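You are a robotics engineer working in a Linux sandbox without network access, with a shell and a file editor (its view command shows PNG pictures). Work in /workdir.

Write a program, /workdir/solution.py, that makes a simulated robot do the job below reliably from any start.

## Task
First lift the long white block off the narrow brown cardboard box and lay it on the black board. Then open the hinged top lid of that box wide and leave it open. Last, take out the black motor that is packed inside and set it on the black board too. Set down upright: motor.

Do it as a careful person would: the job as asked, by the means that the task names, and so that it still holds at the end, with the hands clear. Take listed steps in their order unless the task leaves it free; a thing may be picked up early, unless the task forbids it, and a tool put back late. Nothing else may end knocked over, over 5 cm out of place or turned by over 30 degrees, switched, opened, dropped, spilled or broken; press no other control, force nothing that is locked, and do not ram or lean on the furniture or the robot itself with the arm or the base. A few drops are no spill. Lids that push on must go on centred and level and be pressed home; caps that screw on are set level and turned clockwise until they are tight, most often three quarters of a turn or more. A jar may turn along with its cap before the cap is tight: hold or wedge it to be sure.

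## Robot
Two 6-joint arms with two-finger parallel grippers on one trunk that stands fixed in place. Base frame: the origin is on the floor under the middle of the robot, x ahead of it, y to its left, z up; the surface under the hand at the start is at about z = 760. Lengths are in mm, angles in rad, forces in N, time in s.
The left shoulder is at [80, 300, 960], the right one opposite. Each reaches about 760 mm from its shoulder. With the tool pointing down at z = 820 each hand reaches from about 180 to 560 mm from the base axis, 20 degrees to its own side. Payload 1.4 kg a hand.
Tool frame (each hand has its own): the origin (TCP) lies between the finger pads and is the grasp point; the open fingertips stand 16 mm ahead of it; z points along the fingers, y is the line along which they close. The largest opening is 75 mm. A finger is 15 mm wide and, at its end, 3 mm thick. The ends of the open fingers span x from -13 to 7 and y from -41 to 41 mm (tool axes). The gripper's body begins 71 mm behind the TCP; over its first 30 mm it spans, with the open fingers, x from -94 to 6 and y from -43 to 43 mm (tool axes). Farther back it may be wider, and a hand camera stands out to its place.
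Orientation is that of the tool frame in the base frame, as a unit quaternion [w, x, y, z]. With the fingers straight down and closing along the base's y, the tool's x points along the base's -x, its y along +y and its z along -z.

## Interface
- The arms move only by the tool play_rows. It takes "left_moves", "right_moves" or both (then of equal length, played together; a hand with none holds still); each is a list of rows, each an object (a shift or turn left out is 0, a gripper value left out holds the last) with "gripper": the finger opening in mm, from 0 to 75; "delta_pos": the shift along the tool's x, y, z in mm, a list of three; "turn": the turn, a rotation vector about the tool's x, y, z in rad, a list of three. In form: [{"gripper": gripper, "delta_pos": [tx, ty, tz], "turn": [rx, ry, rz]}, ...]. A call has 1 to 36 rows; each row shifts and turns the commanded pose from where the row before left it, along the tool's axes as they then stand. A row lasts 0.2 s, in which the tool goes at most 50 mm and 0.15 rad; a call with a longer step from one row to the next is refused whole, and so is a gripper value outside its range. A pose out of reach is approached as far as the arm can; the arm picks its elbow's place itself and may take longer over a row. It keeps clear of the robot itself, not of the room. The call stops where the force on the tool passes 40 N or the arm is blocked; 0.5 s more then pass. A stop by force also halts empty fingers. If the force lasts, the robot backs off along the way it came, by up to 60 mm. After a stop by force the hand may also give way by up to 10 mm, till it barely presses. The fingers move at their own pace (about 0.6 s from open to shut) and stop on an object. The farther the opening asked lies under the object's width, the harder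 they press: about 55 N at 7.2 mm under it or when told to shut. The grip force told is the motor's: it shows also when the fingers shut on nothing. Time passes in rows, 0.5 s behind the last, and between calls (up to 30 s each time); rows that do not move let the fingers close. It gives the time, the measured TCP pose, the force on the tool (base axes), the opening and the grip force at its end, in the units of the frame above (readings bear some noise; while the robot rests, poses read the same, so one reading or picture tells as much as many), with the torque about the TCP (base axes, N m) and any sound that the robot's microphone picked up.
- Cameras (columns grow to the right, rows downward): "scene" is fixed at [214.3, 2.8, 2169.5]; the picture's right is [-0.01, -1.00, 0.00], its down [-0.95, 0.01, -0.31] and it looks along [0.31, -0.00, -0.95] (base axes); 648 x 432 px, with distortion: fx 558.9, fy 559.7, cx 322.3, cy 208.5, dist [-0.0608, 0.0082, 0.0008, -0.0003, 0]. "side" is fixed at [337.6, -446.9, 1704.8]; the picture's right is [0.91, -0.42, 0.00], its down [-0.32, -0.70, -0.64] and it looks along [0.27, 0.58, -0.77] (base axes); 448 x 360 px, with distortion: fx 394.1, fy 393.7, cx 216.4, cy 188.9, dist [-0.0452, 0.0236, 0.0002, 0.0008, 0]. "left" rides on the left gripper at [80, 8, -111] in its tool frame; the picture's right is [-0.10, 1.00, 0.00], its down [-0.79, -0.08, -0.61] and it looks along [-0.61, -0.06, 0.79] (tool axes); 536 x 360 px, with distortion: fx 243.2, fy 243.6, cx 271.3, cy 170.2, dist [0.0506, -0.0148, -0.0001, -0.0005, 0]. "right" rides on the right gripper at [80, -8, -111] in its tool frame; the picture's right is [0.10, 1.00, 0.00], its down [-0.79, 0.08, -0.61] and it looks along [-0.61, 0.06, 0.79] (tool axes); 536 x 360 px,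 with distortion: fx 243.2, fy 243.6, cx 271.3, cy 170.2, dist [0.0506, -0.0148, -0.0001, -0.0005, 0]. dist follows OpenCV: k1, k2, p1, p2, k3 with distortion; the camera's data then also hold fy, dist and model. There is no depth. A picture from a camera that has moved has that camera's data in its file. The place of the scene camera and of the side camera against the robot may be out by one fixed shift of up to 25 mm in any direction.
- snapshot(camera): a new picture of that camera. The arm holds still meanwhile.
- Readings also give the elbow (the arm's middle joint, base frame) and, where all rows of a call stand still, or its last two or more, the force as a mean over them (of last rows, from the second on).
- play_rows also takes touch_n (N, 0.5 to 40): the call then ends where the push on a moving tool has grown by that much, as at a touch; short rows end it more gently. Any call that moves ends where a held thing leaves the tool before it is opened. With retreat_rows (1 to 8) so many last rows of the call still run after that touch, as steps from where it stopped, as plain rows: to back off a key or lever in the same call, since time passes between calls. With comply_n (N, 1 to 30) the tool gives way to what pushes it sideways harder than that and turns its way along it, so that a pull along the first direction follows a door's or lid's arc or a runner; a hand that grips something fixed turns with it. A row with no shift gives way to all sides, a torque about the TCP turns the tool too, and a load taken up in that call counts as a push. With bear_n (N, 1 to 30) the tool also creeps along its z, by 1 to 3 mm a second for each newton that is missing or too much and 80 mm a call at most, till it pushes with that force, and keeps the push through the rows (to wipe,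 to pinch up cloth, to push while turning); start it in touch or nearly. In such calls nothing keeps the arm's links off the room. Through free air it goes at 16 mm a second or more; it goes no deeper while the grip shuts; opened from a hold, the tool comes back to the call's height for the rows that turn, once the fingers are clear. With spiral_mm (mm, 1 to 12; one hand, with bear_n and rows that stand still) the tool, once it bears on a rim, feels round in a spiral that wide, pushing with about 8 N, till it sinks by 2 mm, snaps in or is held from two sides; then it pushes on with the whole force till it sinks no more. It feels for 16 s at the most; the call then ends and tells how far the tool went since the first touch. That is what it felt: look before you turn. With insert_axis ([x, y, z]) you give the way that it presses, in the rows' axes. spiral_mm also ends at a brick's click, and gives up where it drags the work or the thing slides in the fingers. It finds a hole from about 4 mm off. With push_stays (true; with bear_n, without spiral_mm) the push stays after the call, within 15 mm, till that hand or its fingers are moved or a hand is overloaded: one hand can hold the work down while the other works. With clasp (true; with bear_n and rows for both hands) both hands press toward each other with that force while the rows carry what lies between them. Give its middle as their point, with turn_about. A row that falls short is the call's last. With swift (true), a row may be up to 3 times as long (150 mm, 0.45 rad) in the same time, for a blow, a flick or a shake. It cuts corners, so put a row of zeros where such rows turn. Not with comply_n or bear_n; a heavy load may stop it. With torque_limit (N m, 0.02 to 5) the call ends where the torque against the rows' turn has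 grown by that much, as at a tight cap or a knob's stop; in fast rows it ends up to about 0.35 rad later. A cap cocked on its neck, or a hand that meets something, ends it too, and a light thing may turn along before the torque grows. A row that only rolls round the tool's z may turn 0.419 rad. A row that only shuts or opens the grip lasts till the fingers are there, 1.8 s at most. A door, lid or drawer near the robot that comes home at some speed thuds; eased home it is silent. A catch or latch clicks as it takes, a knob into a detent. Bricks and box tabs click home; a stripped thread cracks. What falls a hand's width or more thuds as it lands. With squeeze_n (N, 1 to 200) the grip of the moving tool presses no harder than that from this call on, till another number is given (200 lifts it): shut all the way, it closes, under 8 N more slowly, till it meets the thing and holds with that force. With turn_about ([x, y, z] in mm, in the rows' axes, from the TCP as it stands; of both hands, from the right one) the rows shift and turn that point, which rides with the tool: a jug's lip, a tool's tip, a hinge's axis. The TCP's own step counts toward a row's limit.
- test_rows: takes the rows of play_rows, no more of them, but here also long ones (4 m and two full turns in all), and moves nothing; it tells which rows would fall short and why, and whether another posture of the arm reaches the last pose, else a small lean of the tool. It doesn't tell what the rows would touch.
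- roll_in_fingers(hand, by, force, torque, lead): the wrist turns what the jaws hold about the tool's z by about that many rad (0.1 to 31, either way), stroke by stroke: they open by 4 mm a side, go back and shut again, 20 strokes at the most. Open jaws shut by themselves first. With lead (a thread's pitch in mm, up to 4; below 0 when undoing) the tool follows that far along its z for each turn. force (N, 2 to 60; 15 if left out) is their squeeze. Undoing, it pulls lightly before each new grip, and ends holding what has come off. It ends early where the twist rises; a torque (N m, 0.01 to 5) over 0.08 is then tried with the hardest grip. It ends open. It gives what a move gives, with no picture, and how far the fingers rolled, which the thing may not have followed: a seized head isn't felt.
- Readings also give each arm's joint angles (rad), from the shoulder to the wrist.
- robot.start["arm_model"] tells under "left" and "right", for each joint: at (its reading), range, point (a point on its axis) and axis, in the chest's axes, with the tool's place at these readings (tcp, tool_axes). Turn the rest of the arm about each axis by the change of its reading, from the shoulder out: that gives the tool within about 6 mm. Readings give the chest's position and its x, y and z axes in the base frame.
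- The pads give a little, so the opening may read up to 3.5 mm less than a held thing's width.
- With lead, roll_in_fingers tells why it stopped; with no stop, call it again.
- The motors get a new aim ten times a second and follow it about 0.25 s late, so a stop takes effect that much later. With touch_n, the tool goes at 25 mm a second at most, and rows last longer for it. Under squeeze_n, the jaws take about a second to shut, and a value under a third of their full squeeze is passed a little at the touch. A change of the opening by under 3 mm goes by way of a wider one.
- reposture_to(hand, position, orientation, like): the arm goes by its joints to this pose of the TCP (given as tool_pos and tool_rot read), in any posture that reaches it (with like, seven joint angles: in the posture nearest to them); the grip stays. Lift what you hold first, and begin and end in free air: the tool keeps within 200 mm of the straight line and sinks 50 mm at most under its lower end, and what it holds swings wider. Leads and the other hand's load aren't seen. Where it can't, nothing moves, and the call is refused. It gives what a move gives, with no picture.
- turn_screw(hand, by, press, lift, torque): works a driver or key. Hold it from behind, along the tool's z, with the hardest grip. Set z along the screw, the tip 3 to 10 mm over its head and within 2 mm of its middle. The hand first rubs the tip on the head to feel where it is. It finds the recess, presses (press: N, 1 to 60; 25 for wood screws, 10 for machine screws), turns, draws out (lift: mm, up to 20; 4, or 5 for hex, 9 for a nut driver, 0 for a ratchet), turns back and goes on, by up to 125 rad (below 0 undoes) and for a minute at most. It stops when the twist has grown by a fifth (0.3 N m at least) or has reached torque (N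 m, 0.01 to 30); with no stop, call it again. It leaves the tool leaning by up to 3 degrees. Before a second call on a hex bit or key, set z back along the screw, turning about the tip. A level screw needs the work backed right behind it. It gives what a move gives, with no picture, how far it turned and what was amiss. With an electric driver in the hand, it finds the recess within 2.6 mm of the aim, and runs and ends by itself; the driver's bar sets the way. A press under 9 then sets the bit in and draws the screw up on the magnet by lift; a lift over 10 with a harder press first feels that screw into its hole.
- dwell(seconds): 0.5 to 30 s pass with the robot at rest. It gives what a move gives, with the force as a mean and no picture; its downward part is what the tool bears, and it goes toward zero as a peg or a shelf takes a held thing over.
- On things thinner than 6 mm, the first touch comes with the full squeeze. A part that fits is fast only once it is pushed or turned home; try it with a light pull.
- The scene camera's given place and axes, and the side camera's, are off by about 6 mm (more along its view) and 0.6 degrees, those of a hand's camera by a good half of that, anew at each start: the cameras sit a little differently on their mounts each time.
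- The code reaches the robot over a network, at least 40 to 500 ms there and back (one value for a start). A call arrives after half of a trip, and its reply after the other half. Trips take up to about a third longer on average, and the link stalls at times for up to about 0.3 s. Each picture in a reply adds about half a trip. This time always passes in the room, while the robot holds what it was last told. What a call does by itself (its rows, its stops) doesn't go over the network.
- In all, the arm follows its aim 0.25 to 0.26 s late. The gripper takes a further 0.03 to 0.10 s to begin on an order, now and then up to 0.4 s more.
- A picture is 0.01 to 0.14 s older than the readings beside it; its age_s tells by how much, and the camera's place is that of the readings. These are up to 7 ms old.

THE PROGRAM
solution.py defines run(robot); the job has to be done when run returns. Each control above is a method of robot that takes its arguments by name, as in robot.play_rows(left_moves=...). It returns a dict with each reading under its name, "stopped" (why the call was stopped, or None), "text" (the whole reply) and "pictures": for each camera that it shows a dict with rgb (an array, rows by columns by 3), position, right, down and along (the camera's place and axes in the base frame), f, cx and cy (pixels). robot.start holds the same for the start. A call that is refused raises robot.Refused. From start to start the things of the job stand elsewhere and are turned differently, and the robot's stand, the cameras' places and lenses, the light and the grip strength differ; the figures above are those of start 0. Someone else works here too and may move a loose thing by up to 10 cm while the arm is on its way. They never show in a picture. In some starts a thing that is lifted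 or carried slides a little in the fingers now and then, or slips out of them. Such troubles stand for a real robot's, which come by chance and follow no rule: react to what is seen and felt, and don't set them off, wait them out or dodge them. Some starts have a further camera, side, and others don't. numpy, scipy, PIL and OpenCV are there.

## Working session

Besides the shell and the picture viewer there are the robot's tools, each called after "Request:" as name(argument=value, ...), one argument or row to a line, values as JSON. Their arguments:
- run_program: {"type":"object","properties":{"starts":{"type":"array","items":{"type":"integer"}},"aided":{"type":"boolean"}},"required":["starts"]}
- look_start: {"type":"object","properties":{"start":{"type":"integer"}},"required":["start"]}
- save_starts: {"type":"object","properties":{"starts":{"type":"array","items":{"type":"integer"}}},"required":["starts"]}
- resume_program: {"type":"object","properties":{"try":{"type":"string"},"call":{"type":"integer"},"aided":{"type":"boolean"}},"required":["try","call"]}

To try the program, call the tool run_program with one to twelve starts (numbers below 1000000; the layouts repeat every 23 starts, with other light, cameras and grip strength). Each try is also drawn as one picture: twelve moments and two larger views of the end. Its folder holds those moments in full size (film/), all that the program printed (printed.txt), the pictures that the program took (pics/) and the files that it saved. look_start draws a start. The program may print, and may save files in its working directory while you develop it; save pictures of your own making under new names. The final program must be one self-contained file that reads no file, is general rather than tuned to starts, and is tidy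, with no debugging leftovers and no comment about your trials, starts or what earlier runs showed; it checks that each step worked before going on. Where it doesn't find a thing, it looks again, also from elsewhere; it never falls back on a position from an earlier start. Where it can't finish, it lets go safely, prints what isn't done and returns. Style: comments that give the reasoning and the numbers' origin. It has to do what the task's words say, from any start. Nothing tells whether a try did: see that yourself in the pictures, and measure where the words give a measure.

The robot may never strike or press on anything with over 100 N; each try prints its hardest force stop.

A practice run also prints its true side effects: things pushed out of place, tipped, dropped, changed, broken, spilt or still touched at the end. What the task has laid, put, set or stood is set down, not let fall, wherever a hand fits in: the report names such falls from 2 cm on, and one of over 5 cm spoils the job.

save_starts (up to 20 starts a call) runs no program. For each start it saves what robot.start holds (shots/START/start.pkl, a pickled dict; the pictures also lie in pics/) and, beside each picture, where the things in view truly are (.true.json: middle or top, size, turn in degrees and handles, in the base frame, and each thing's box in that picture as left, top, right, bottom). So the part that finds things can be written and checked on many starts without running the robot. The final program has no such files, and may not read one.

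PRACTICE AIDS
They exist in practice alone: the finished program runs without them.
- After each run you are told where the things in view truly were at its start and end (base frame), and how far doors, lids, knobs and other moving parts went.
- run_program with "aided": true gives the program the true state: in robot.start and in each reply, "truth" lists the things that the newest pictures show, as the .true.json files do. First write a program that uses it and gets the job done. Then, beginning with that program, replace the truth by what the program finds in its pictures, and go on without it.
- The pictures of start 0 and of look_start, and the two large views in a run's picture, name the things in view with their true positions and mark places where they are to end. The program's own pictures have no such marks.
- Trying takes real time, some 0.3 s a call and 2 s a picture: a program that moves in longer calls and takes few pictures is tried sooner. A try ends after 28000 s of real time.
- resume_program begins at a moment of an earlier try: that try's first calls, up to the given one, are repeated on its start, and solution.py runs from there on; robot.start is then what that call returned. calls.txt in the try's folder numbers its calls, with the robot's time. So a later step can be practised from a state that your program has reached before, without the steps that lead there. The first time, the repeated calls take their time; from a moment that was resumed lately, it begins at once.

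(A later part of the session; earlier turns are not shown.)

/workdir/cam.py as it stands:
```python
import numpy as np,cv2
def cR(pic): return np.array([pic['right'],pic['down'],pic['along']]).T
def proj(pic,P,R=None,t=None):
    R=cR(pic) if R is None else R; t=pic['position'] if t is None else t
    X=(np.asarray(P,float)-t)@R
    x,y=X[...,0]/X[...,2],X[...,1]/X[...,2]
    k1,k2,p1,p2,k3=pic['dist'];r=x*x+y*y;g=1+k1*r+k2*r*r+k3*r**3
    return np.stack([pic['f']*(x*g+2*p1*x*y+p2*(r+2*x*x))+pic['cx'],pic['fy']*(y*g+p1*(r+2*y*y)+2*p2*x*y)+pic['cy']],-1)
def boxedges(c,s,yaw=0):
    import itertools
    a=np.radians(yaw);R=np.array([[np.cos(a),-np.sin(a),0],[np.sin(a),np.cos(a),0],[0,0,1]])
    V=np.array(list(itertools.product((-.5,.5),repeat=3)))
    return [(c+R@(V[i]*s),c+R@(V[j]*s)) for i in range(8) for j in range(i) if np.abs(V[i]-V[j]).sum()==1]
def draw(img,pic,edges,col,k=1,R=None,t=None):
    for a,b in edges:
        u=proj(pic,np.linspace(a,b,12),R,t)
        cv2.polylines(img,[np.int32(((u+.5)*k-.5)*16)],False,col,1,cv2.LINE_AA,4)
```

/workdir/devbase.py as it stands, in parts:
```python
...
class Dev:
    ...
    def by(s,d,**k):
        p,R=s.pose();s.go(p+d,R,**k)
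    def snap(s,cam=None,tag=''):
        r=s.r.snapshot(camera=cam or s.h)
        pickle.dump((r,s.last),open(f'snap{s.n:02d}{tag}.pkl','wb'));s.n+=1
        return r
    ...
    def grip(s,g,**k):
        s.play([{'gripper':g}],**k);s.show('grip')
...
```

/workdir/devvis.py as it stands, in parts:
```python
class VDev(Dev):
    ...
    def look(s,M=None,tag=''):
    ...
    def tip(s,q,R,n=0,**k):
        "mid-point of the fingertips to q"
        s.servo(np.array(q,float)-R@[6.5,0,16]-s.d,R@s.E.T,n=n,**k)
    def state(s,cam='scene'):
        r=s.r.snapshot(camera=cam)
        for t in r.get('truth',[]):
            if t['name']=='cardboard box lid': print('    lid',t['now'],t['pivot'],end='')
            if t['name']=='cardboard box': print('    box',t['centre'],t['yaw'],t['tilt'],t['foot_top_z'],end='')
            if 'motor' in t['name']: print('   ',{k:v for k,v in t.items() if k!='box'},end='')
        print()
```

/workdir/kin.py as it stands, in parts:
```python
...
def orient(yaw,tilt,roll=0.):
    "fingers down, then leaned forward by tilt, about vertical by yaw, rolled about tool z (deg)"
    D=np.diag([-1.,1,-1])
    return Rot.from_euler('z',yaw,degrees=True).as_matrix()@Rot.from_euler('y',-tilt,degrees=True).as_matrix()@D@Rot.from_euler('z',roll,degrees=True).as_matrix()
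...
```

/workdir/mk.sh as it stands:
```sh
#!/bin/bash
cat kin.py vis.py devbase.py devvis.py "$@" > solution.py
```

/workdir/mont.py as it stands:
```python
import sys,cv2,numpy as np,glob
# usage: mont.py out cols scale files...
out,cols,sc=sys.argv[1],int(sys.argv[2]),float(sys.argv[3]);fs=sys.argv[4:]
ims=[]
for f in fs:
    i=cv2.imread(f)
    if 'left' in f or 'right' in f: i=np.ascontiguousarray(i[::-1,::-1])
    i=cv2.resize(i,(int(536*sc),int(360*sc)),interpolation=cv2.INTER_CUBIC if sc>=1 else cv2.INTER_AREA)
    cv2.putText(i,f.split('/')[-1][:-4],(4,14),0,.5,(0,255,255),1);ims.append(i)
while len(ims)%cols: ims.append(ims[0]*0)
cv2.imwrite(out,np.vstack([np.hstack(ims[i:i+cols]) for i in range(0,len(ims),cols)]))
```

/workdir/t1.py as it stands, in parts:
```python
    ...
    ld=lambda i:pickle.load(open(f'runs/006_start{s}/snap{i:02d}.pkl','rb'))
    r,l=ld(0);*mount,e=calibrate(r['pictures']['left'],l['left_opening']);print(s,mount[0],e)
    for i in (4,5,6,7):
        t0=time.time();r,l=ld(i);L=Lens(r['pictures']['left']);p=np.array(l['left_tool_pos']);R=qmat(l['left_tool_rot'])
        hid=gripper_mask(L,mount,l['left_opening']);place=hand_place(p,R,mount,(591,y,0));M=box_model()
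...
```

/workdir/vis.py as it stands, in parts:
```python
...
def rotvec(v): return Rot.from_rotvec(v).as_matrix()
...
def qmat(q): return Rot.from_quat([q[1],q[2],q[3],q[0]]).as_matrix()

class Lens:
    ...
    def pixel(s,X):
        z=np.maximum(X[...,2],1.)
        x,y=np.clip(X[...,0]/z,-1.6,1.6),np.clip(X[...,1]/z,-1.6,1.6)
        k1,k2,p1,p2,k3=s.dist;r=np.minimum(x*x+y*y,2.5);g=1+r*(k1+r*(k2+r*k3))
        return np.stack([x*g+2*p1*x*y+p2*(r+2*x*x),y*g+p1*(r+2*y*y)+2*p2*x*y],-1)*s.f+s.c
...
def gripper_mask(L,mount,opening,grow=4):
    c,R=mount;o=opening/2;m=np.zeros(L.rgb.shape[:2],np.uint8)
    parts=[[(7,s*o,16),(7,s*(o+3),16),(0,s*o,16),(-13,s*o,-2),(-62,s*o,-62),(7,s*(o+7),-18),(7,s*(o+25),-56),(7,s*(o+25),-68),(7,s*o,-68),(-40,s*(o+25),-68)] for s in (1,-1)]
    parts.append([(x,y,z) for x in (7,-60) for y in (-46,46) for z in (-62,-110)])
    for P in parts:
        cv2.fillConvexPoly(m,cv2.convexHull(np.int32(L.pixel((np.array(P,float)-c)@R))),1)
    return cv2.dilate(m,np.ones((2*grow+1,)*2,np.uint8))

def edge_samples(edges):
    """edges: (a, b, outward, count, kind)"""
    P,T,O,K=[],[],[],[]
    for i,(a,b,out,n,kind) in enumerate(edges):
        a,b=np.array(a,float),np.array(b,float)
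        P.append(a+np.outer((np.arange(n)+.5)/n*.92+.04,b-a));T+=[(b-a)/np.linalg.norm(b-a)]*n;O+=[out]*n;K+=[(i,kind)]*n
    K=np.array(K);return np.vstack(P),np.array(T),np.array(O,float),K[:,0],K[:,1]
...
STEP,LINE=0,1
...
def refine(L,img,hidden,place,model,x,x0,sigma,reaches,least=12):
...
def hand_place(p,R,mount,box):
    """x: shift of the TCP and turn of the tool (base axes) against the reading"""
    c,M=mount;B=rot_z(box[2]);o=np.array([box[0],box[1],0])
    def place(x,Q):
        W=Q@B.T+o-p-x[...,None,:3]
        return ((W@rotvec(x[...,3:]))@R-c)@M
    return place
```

View /workdir/v/a.png

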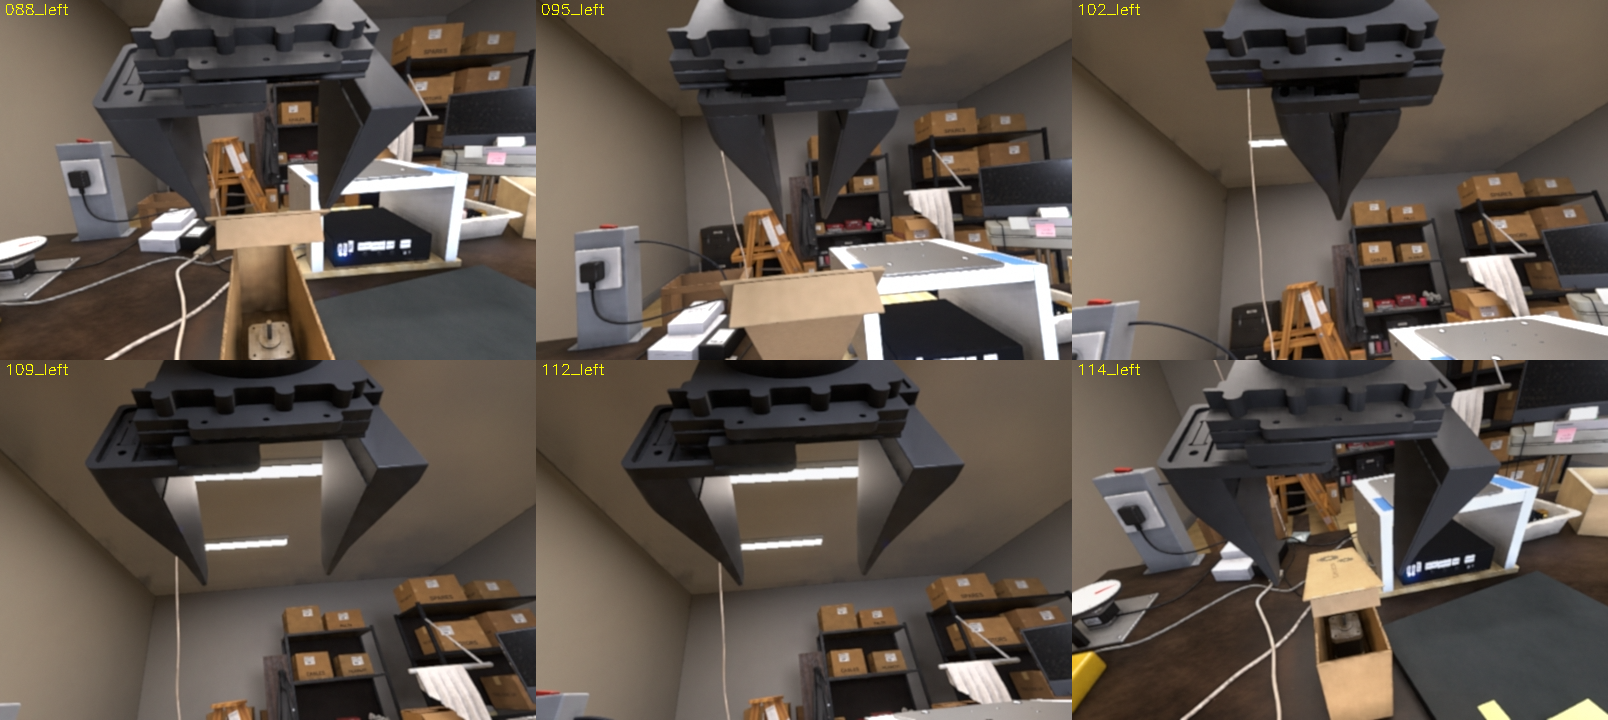

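```bash
cd /workdir
sed -i "s/if 'motor' in t\['name'\]: print.*/if 'motor' in t['name']: print('    motor',t['centre'],t['yaw'],t['tilt'],t['foot_top_z'],end='')/" devvis.py
cat > e8.py <<'E'
def run(robot):
    d=VDev(robot);d.mount=(np.array([84.3,8.7,-115.5]),rotvec(np.radians([.04,-.47,-.07]))@R0)
    d.d=np.array([-3.06,3.2,-1.3]);d.E=rotvec(np.radians([-3.4,1.3,5.2]));d.first=False
    H=np.array([686,161,874.])
    arc=lambda a,r:H+[-r*np.cos(np.radians(a)),0,r*np.sin(np.radians(a))]
    for a in (14,28):
        d.tip(arc(a,177),orient(0,22),step=8)
    d.grip(75);d.state()
    d.by([-45,0,25]);d.snap();d.state()
    d.tip([470,161,935],orient(0,85),grip=0);d.snap()
    d.tip(arc(20,165),orient(0,85));d.snap();d.state()
    for a in (30,45,60,75,90,105):
        d.tip(arc(a,165-(a-30)*.3),orient(0,85),step=15);d.state()
    d.snap()
    for a,r,t in ((120,130,82),(132,118,78),(144,108,74)):
        d.tip(arc(a,r),orient(0,t),step=15);d.state()
    d.snap()
    d.tip([620,161,1000],orient(0,60),grip=75);d.snap();d.state()
    d.tip([520,161,970],orient(0,20));d.snap();d.state()
    d.tip([560,161,920],orient(0,20));d.snap()
    d.tip([590,161,900],orient(0,25),grip=20);d.snap();d.state()
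E
./mk.sh e8.py
```

```text
(no output)
```

Request:
resume_program(
  try="008_start0",
  call=68,
  aided=true,
)

```text
start 0: the program ran to its end; ended at 87 s after 43 calls; force stops 0; side effects: none; picture: runs/010_start0/film.png
truly, at the start (base frame, mm): white block middle [592.0, 156.0, 883.0]; black board middle [515.0, -78.0, 768.0], turned -170.0 degrees; cardboard box lid middle [588.0, 160.0, 874.0], turned to -0.0 degrees (shut 0.0, open 150.0); yellow sticky flag middle [524.0, -318.0, 760.0], turned 138.0 degrees; flat usb plug middle [466.0, 456.0, 764.0], turned -5.0 degrees; small screwdriver middle [563.0, -394.0, 767.0], turned -53.0 degrees; usb lead middle [616.0, 304.0, 764.0]; cardboard box middle [591.0, 160.0, 816.0], turned 90.0 degrees; data plug middle [562.0, 456.0, 764.0], turned 30.0 degrees; eraser middle [450.0, -520.0, 766.0], turned -110.0 degrees; sticky note pad middle [610.0, -439.0, 769.0], turned -70.0 degrees; yellow sticky flag middle [513.0, -42.0, 779.0], turned 101.0 degrees; yellow pencil middle [664.0, -426.0, 764.0], turned -92.0 degrees; yellow sticky flag middle [518.0, 24.0, 777.0], turned 8.0 degrees; data lead middle [717.0, 243.0, 766.0]; jog button middle [630.0, 570.0, 803.0], slid to -0.0 (shut 0.0, open 3.0)
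truly, at the end (base frame, mm): white block middle [423.0, -19.0, 785.0]; black board middle [515.0, -78.0, 768.0], turned -170.0 degrees; cardboard box lid middle [772.0, 159.0, 925.0], turned to 150.0 degrees (shut 0.0, open 150.0); long stepper motor middle [587.0, 160.0, 796.0], turned 90.0 degrees; cardboard box middle [586.0, 160.0, 816.0], turned 90.0 degrees; yellow sticky flag middle [524.0, -318.0, 760.0], turned 138.0 degrees; yellow sticky flag middle [518.0, 24.0, 777.0], turned 8.0 degrees; usb lead middle [616.0, 304.0, 764.0]; data lead middle [717.0, 243.0, 766.0]; small screwdriver middle [563.0, -394.0, 767.0], turned -53.0 degrees; yellow sticky flag middle [513.0, -42.0, 779.0], turned 101.0 degrees; eraser middle [450.0, -520.0, 766.0], turned -110.0 degrees; self test button middle [752.0, -16.0, 798.0], slid to -0.0 (shut 0.0, open 2.0); home button middle [752.0, -40.0, 797.0], slid to -0.0 (shut 0.0, open 2.0); sticky note pad middle [610.0, -439.0, 769.0], turned -70.0 degrees; clear button middle [752.0, -62.0, 796.0], slid to -0.0 (shut 0.0, open 2.0)
truly, parts that move: cardboard box lid turns from 0 (shut) to 150 (open) degrees: -0 at the start, -0 to 150 on the way, 150 at the end; jog button slides from 0 (shut) to 3 (open) mm: -0 at the start, -0 to -0 on the way, -0 at the end; self test button slides from 0 (shut) to 2 (open) mm: -0 at the start, -0 to -0 on the way, -0 at the end; clear button slides from 0 (shut) to 2 (open) mm: -0 at the start, -0 to -0 on the way, -0 at the end; control box power switch turns from -9 (shut) to 9 (open) degrees: 9 at the start, 9 to 9 on the way, 9 at the end; home button slides from 0 (shut) to 2 (open) mm: -0 at the start, -0 to -0 on the way, -0 at the end
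] op 0.0 0.1 
    lid 67.4 [684.0, 159.0, 874.0]    motor [587.0, 160.0, 796.0] 90.0 0 [763.0, 830.0]    box [586.0, 160.0, 816.0] 90.0 0 [760.0, 873.0]
 t 71.8 pos [ 634.8  157.5 1030. ] err [ 0.32 -0.3   0.49] [-0.18 -0.3  -0.21] F [-8.9, 2.3, 0.3] op 0.0 0.0 
    lid 79.1 [684.0, 159.0, 874.0]    motor [587.0, 160.0, 796.0] 90.0 0 [763.0, 830.0]    box [586.0, 160.0, 816.0] 90.0 0 [760.0, 873.0]
 t 73.2 pos [ 674.4  157.2 1031. ] err [ 0.71 -0.6   0.83] [ 0.08  0.11 -0.  ] F [-6.0, 0.8, 1.4] op 0.0 0.0 
    lid 93.7 [684.0, 159.0, 874.0]    motor [587.0, 160.0, 796.0] 90.0 0 [763.0, 830.0]    box [586.0, 160.0, 816.0] 90.0 0 [760.0, 873.0]
 t 74.7 pos [ 709.7  158.1 1022.3] err [-0.87  0.3   1.49] [-0.01 -0.2   0.26] F [-7.2, 2.1, -0.3] op 0.0 0.1 
    lid 108.8 [684.0, 159.0, 874.0]    motor [587.0, 160.0, 796.0] 90.0 0 [763.0, 830.0]    box [586.0, 160.0, 816.0] 90.0 0 [760.0, 873.0]
 t 76.3 pos [739.6 157.7 997.6] err [ 0.48 -0.1   1.05] [ 0.31 -0.37  0.03] F [-11.2, 3.0, -1.2] op 0.0 0.1 
    lid 125.2 [684.0, 159.0, 874.0]    motor [587.0, 160.0, 796.0] 90.0 0 [763.0, 830.0]    box [586.0, 160.0, 816.0] 90.0 0 [760.0, 873.0]
 t 77.6 pos [753.3 156.7 972.4] err [-0.42 -1.1  -0.28] [-0.02  0.26 -0.42] F [-6.3, 0.8, 0.8] op 0.0 0.1 
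    lid 137.7 [684.0, 159.0, 874.0]    motor [587.0, 160.0, 796.0] 90.0 0 [763.0, 830.0]    box [586.0, 160.0, 816.0] 90.0 0 [760.0, 873.0]
 t 78.8 pos [763.3 158.2 950.5] err [0.45 0.4  1.06] [ 0.18 -0.3  -0.04] F [-11.1, 2.5, -0.7] op 0.0 0.1 
    lid 149.9 [684.0, 159.0, 874.0]    motor [587.0, 160.0, 796.0] 90.0 0 [763.0, 830.0]    box [586.0, 160.0, 816.0] 90.0 0 [760.0, 873.0]
 t 81.0 pos [ 617.   159.1 1006.6] err [ 4.55  1.3  -8.33] [0.01 1.19 0.01] F [9.4, -2.2, 0.8] op 74.8 0.0 
    lid 150.0 [684.0, 159.0, 874.0]    motor [587.0, 160.0, 796.0] 90.0 0 [763.0, 830.0]    box [586.0, 160.0, 816.0] 90.0 0 [760.0, 873.0]
 t 83.2 pos [521.3 157.2 993.9] err [-2.4  -0.6   5.34] [ 0.05 -0.98 -0.01] F [-12.2, 3.7, -5.5] op 74.8 0.0 
    lid 150.0 [684.0, 159.0, 874.0]    motor [587.0, 160.0, 796.0] 90.0 0 [763.0, 830.0]    box [586.0, 160.0, 816.0] 90.0 0 [760.0, 873.0]
 t 84.9 pos [563.  158.  940.1] err [-0.7   0.2   1.54] [-0.16 -0.05  0.26] F [-14.0, 3.4, -3.2] op 74.8 0.1 
 t 86.9 pos [591.6 154.7 916.4] err [-0.59 -3.1  -2.15] [-0.44  0.7  -0.35] F [7.1, -2.2, 1.8] op 60.2 0.0 
    lid 150.0 [684.0, 159.0, 874.0]    motor [587.0, 160.0, 796.0] 90.0 0 [763.0, 830.0]    box [586.0, 160.0, 816.0] 90.0 0 [760.0, 873.0]
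```

```bash
cd /workdir; cut -c1-100 runs/010_start0/printed.txt | grep lid | head -6; tail -3 runs/010_start0/calls.txt;  python3 mont.py v/a.png 3 1 $(ls runs/010_start0/pics/*left.png | tail -9)
```

```text
    lid 31.8 [684.0, 159.0, 874.0]    box [586.0, 160.0, 816.0] 90.0 0 [760.0, 873.0]
    lid 31.8 [684.0, 159.0, 874.0]    motor [587.0, 160.0, 796.0] 90.0 0 [763.0, 830.0]    box [586.
    lid 31.8 [684.0, 159.0, 874.0]    motor [587.0, 160.0, 796.0] 90.0 0 [763.0, 830.0]    box [586.
    lid 38.2 [684.0, 159.0, 874.0]    motor [587.0, 160.0, 796.0] 90.0 0 [763.0, 830.0]    box [586.
    lid 52.7 [684.0, 159.0, 874.0]    motor [587.0, 160.0, 796.0] 90.0 0 [763.0, 830.0]    box [586.
    lid 67.4 [684.0, 159.0, 874.0]    motor [587.0, 160.0, 796.0] 90.0 0 [763.0, 830.0]    box [586.
109 86.9 s play_rows
110 87.0 s snapshot
111 87.2 s snapshot
```

View /workdir/v/a.png

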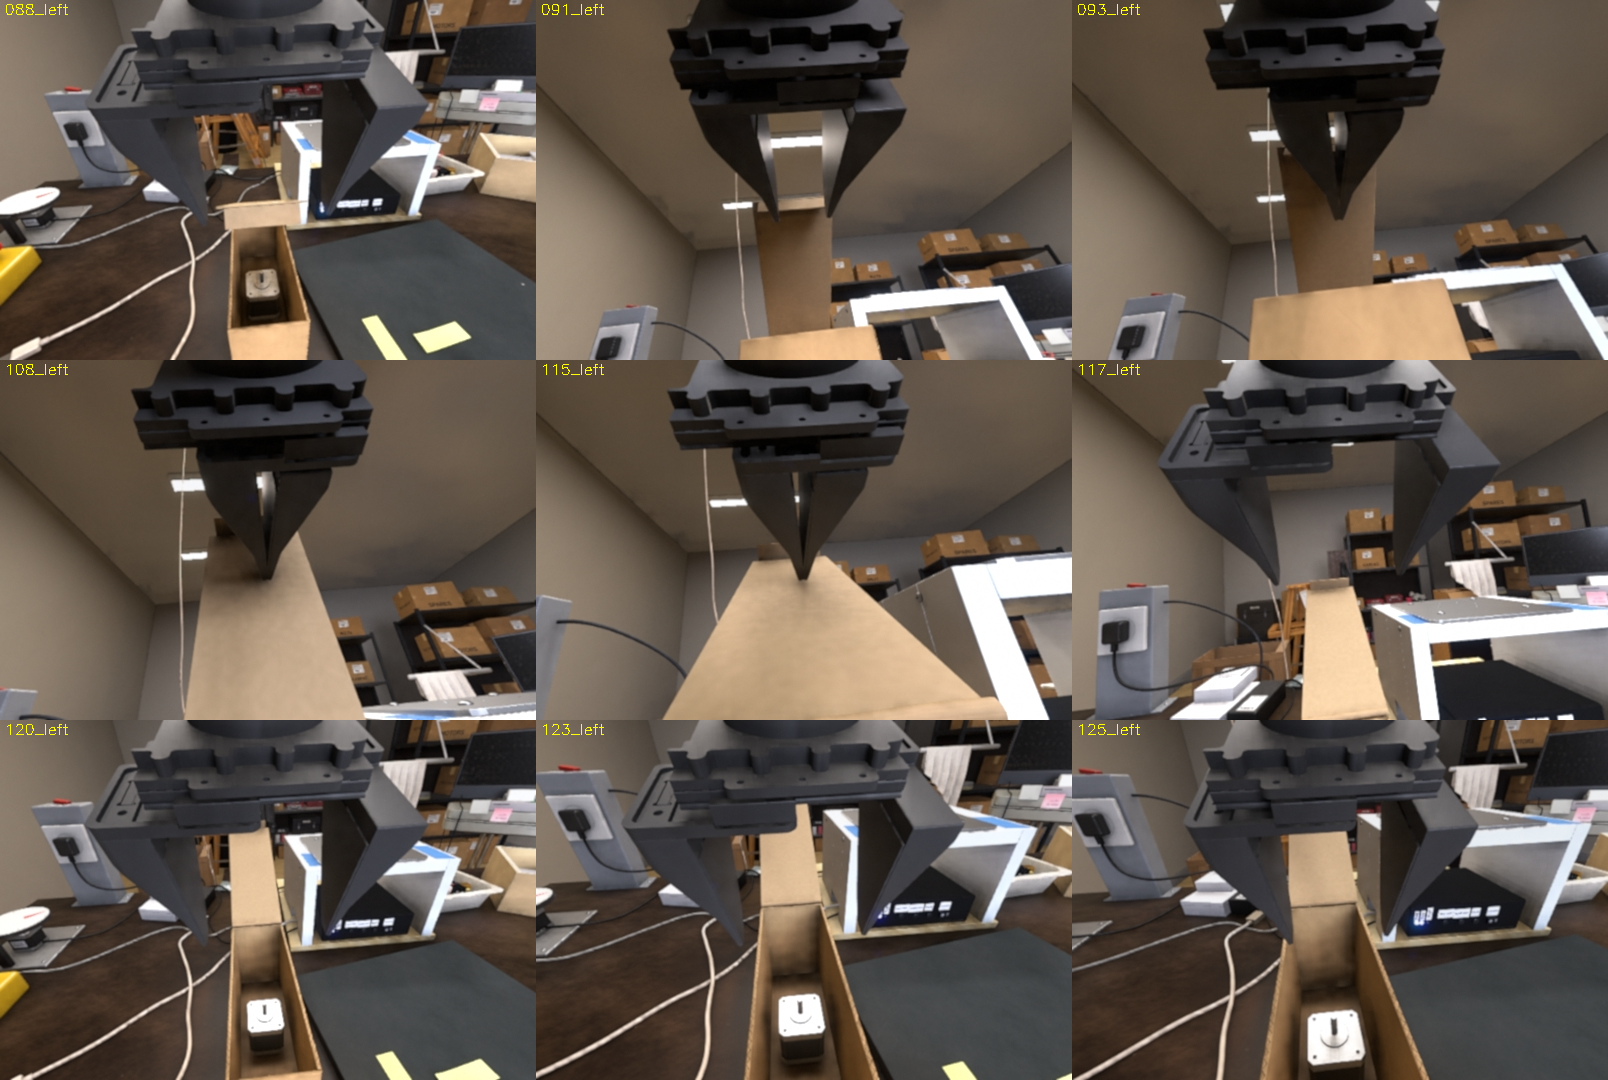

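```bash
cd /workdir
cat > t2.py <<'E'
from t1 import *
import glob
from cam import boxedges
mount=(np.array([84.3,8.7,-115.5]),rotvec(np.radians([.04,-.47,-.07]))@R0)
def open_model(F=-98,W=35.5,top=873,far=98,low=760):
    e=[((F,s*W,top),(far,s*W,top),(0,s,0),24,STEP) for s in (1,-1)]
    e+=[((F,s*W,low),(F,s*W,top-3),(0,s,0),14,STEP) for s in (1,-1)]
    e+=[((F,-W,low),(F,W,low),(0,0,-1),12,STEP),((F+2.5,-W+3,top),(F+2.5,W-3,top),(1,0,0),14,STEP)]
    a=np.radians(150);tip=np.array([far-180*np.cos(a),0,874+180*np.sin(a)])
    e+=[((far,s*W,874),tip+[0,s*W,0],(0,s,0),14,STEP) for s in (1,-1)]
    return edge_samples(e)
ims=[]
for f in sorted(glob.glob('runs/010_start0/snap*.pkl'))[-3:]:
    r,l=pickle.load(open(f,'rb'));L=Lens(r['pictures']['left']);p=np.array(l['left_tool_pos'])+[-3,3,-1];R=qmat(l['left_tool_rot'])@rotvec(np.radians([-3.,1,5.4]))
    hid=gripper_mask(L,mount,l['left_opening']);place=hand_place(p,R,mount,(586,160,0));M=open_model()
    sig=np.array([3,3,2,.02,.02,.02]);x0=np.zeros(6)
    x,seen,good,e,tgt=refine(L,L.rgb[...,:2].mean(2),hid,place,M,x0,x0,sig,(8,5,3,2,2));print(x[:3],np.degrees(x[3:]),good.sum(),seen.sum())
    k=6;c=L.pixel(place(x,np.array([1.,0,805])));x0_,y0_=int(c[0])-50,max(0,int(c[1])-50)
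    raw=cv2.resize(L.rgb[y0_:y0_+100,x0_:x0_+100,::-1].astype(np.uint8),None,fx=k,fy=k,interpolation=cv2.INTER_CUBIC);im=raw.copy()
    for a,b in boxedges(np.array([1,0,787.]),np.array([42,42,48]))+[(np.array([1,0,811.]),np.array([1,0,830.]))]:
        u=(L.pixel(place(x,np.array([a,b])))-[x0_,y0_]+.5)*k-.5;cv2.line(im,tuple(np.int32(u[0])),tuple(np.int32(u[1])),(0,255,0),1)
    ims.append(np.vstack([raw[::-1,::-1],im[::-1,::-1]]))
cv2.imwrite('v/a.png',np.hstack(ims))
E
python3 t2.py
```

```text
[ 0.5  0.8 -0.3] [-0.1  0.9  0.3] 81 82Traceback (most recent call last):
  File "/workdir/t2.py", line 18, in <module>
    k=6;c=L.pixel(place(x,np.array([1.,0,805])));x0_,y0_=int(c[0])-50,max(0,int(c[1])-50)
                                                         ~~~^^^^^^
TypeError: only length-1 arrays can be converted to Python scalars
```

View /workdir/v/a.png

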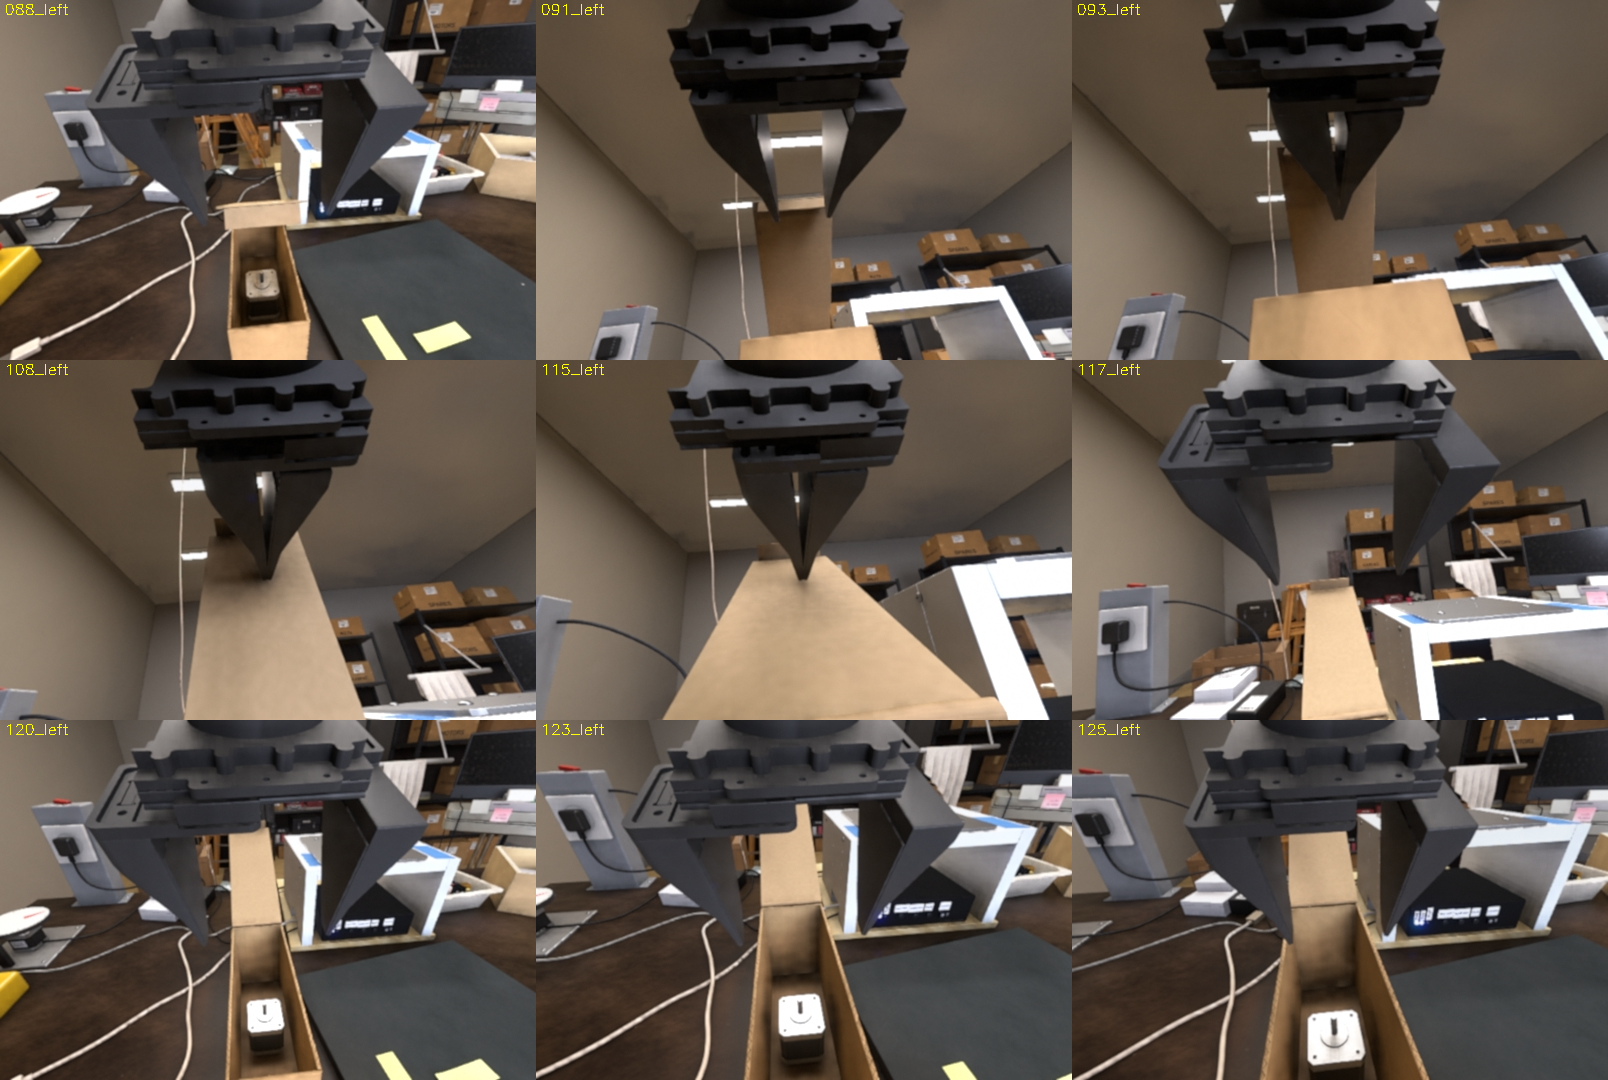

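```bash
cd /workdir; sed -i 's/c=L.pixel(place(x,np.array(\[1.,0,805\])));/c=L.pixel(place(x,np.array([[1.,0,805]])))[0];/; s/k=6;/k=4;/' t2.py; python3 t2.py
```

```text
[ 0.5  0.8 -0.3] [-0.1  0.9  0.3] 81 82
[-0.1 -2.   0. ] [-0.1  0.8  0.2] 58 61
[ 0.6 -2.3 -1.2] [-0.1  0.7  0.2] 41 45
```

View /workdir/v/a.png

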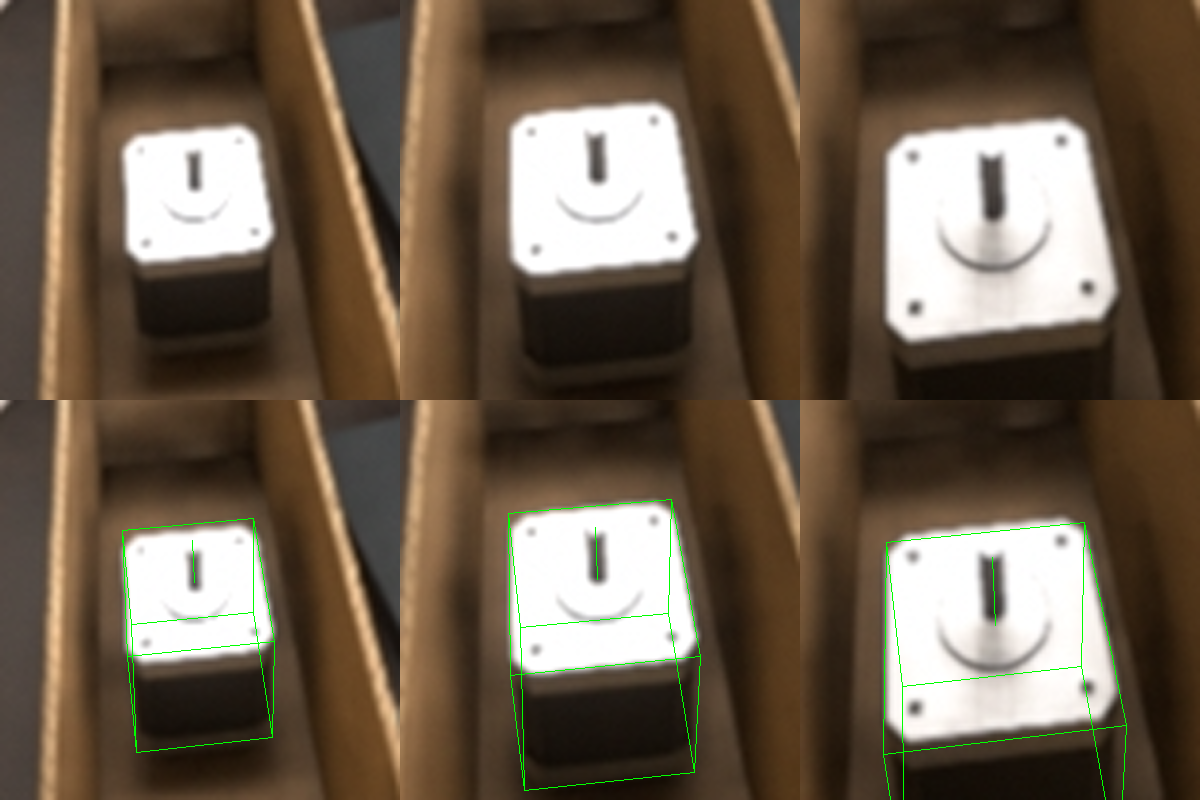

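```bash
cd /workdir
cat > e9.py <<'E'
def run(robot):
    d=VDev(robot);d.mount=(np.array([84.3,8.7,-115.5]),rotvec(np.radians([.04,-.47,-.07]))@R0)
    d.d=np.array([-2.6,.8,-1.8]);d.E=rotvec(np.radians([-3.,1.7,5.3]));d.first=False
    d.box=np.array([586,160,0.])
    F=-98;W=35.5;top=873;far=98;low=760
    e=[((F,s*W,top),(far,s*W,top),(0,s,0),24,STEP) for s in (1,-1)]
    a=np.radians(150);tip=np.array([far-180*np.cos(a),0,874+180*np.sin(a)])
    e+=[((far,s*W,874),tip+[0,s*W,0],(0,s,0),14,STEP) for s in (1,-1)]
    M=edge_samples(e)
    d.grip(15,squeeze_n=200)
    R=orient(0,24)
    d.tip([588,160,880],R,n=1);d.look(M)
    d.tip([588,160,845],R,n=1);d.look(M)
    d.tip([588,160,825],R,step=5);d.look(M)
    d.tip([588,160,814],R,step=4);d.look(M);d.state('left')
    d.grip(0);d.snap();d.state('left')
    d.by([-3,0,25],step=6);d.snap();d.state('left')
    d.tip([560,160,950],R,step=10);d.snap();d.state()
    R2=orient(-35,24)
    d.tip([470,60,950],R2,step=15);d.state()
    d.tip([440,40,850],R2,step=15);d.snap();d.state()
    for i in range(12):
        d.by([0,0,-3]);d.state('left')
    d.snap()
    d.grip(30);d.state('left')
    d.by([0,0,60]);d.snap();d.state()
E
./mk.sh e9.py
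```

```text
(no output)
```

Request:
resume_program(
  try="010_start0",
  call=111,
  aided=true,
)

```text
start 0: the program ran to its end; ended at 124 s after 56 calls; force stops 0; side effects: none; picture: runs/011_start0/film.png
truly, at the start (base frame, mm): white block middle [592.0, 156.0, 883.0]; black board middle [515.0, -78.0, 768.0], turned -170.0 degrees; cardboard box lid middle [588.0, 160.0, 874.0], turned to -0.0 degrees (shut 0.0, open 150.0); yellow sticky flag middle [524.0, -318.0, 760.0], turned 138.0 degrees; flat usb plug middle [466.0, 456.0, 764.0], turned -5.0 degrees; small screwdriver middle [563.0, -394.0, 767.0], turned -53.0 degrees; usb lead middle [616.0, 304.0, 764.0]; cardboard box middle [591.0, 160.0, 816.0], turned 90.0 degrees; data plug middle [562.0, 456.0, 764.0], turned 30.0 degrees; eraser middle [450.0, -520.0, 766.0], turned -110.0 degrees; sticky note pad middle [610.0, -439.0, 769.0], turned -70.0 degrees; yellow sticky flag middle [513.0, -42.0, 779.0], turned 101.0 degrees; yellow pencil middle [664.0, -426.0, 764.0], turned -92.0 degrees; yellow sticky flag middle [518.0, 24.0, 777.0], turned 8.0 degrees; data lead middle [717.0, 243.0, 766.0]; jog button middle [630.0, 570.0, 803.0], slid to -0.0 (shut 0.0, open 3.0)
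truly, at the end (base frame, mm): white block middle [423.0, -19.0, 785.0]; black board middle [515.0, -78.0, 768.0], turned -170.0 degrees; cardboard box lid middle [772.0, 159.0, 925.0], turned to 150.0 degrees (shut 0.0, open 150.0); long stepper motor middle [448.0, 44.0, 810.0], turned 50.0 degrees; yellow sticky flag middle [518.0, 24.0, 777.0], turned 8.0 degrees; yellow sticky flag middle [513.0, -42.0, 779.0], turned 101.0 degrees; yellow sticky flag middle [524.0, -318.0, 760.0], turned 138.0 degrees; cardboard box middle [586.0, 160.0, 816.0], turned 90.0 degrees; small screwdriver middle [563.0, -394.0, 767.0], turned -53.0 degrees; eraser middle [450.0, -520.0, 766.0], turned -110.0 degrees; driver bit middle [629.0, -398.0, 763.0], turned -88.0 degrees; sticky note pad middle [610.0, -439.0, 769.0], turned -70.0 degrees; yellow pencil middle [664.0, -426.0, 764.0], turned -92.0 degrees; self test button middle [752.0, -16.0, 798.0], slid to -0.0 (shut 0.0, open 2.0); usb lead middle [616.0, 304.0, 764.0]; data lead middle [717.0, 243.0, 766.0]
truly, parts that move: cardboard box lid turns from 0 (shut) to 150 (open) degrees: -0 at the start, -0 to 150 on the way, 150 at the end; jog button slides from 0 (shut) to 3 (open) mm: -0 at the start, -0 to -0 on the way, -0 at the end; self test button slides from 0 (shut) to 2 (open) mm: -0 at the start, -0 to -0 on the way, -0 at the end; clear button slides from 0 (shut) to 2 (open) mm: -0 at the start, -0 to -0 on the way, -0 at the end; control box power switch turns from -9 (shut) to 9 (open) degrees: 9 at the start, 9 to 9 on the way, 9 at the end; home button slides from 0 (shut) to 2 (open) mm: -0 at the start, -0 to -0 on the way, -0 at the end
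7.0, 44.0, 833.0] 51.0 1 [799.0, 867.0]    box [586.0, 160.0, 816.0] 90.0 0 [760.0, 873.0]
 t 114.1 pos [444.1  39.1 868.4] err [-0.2  0.5 -0.2] [ 0.03  0.11 -0.01] F [0.9, -0.1, -2.0] op 4.2 55.6 
    lid 150.0 [684.0, 160.0, 874.0]    motor [447.0, 44.0, 829.0] 51.0 1 [795.0, 863.0]    box [586.0, 160.0, 816.0] 90.0 0 [760.0, 873.0]
 t 115.2 pos [443.8  39.3 864.2] err [-0.3  0.2 -1.2] [0. 0. 0.] F [0.0, 0.7, -0.9] op 4.2 54.9 
    lid 150.0 [684.0, 160.0, 874.0]    motor [447.0, 45.0, 826.0] 51.0 1 [792.0, 860.0]    box [586.0, 160.0, 816.0] 90.0 0 [760.0, 873.0]
 t 116.2 pos [443.7  39.5 861.2] err [-0.1  0.2  0. ] [ 0.03  0.11 -0.01] F [1.7, 0.0, -2.1] op 4.2 55.5 
    lid 150.0 [684.0, 160.0, 874.0]    motor [446.0, 45.0, 822.0] 51.0 1 [788.0, 856.0]    box [586.0, 160.0, 816.0] 90.0 0 [760.0, 873.0]
 t 117.2 pos [444.4  39.2 858.5] err [ 0.7 -0.3  0.3] [-0.03 -0.11  0.01] F [0.2, 0.5, 0.1] op 4.2 54.8 
    lid 150.0 [684.0, 160.0, 874.0]    motor [447.0, 44.0, 820.0] 51.0 1 [786.0, 854.0]    box [586.0, 160.0, 816.0] 90.0 0 [760.0, 873.0]
 t 118.2 pos [444.8  38.8 855.5] err [ 0.4 -0.4  0. ] [-0.08  0.14 -0.04] F [2.6, -0.4, -0.7] op 4.2 55.3 
    lid 150.0 [684.0, 160.0, 874.0]    motor [448.0, 44.0, 817.0] 51.0 1 [783.0, 851.0]    box [586.0, 160.0, 816.0] 90.0 0 [760.0, 873.0]
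 t 119.3 pos [443.8  39.7 851.6] err [-1.   0.9 -0.9] [ 0.11 -0.03  0.02] F [1.0, 0.3, -1.9] op 4.3 55.1 
    lid 150.0 [684.0, 160.0, 874.0]    motor [446.0, 45.0, 813.0] 50.0 1 [779.0, 847.0]    box [586.0, 160.0, 816.0] 90.0 0 [760.0, 873.0]
 t 120.3 pos [444.6  39.  849.5] err [ 0.8 -0.7  0.9] [-0.03 -0.11  0.01] F [-0.5, 0.8, -0.5] op 4.3 54.9 
    lid 150.0 [684.0, 160.0, 874.0]    motor [447.0, 44.0, 811.0] 50.0 1 [777.0, 845.0]    box [586.0, 160.0, 816.0] 90.0 0 [760.0, 873.0]
 t 121.3 pos [444.9  38.6 849.3] err [ 0.3 -0.4  2.8] [-0.15 -0.1  -0.04] F [2.5, -1.3, 0.6] op 4.4 55.2 
    lid 150.0 [684.0, 160.0, 874.0]    motor [448.0, 44.0, 811.0] 50.0 1 [777.0, 845.0]    box [586.0, 160.0, 816.0] 90.0 0 [760.0, 873.0]
grip t 122.8 pos [449.7  35.5 851.4]  F [3.4, -0.5, -0.5] op 30.3 0.1 
    lid 150.0 [684.0, 160.0, 874.0]    motor [448.0, 44.0, 810.0] 50.0 0 [777.0, 844.0]    box [586.0, 160.0, 816.0] 90.0 0 [760.0, 873.0]
 t 124.0 pos [449.5  35.4 904.1] err [-0.2 -0.1 -7.3] [ 0.03  0.11 -0.01] F [-0.3, 0.7, -3.0] op 30.3 0.1 
    lid 150.0 [684.0, 160.0, 874.0]    motor [448.0, 44.0, 810.0] 50.0 0 [777.0, 844.0]    box [586.0, 160.0, 816.0] 90.0 0 [760.0, 873.0]
```

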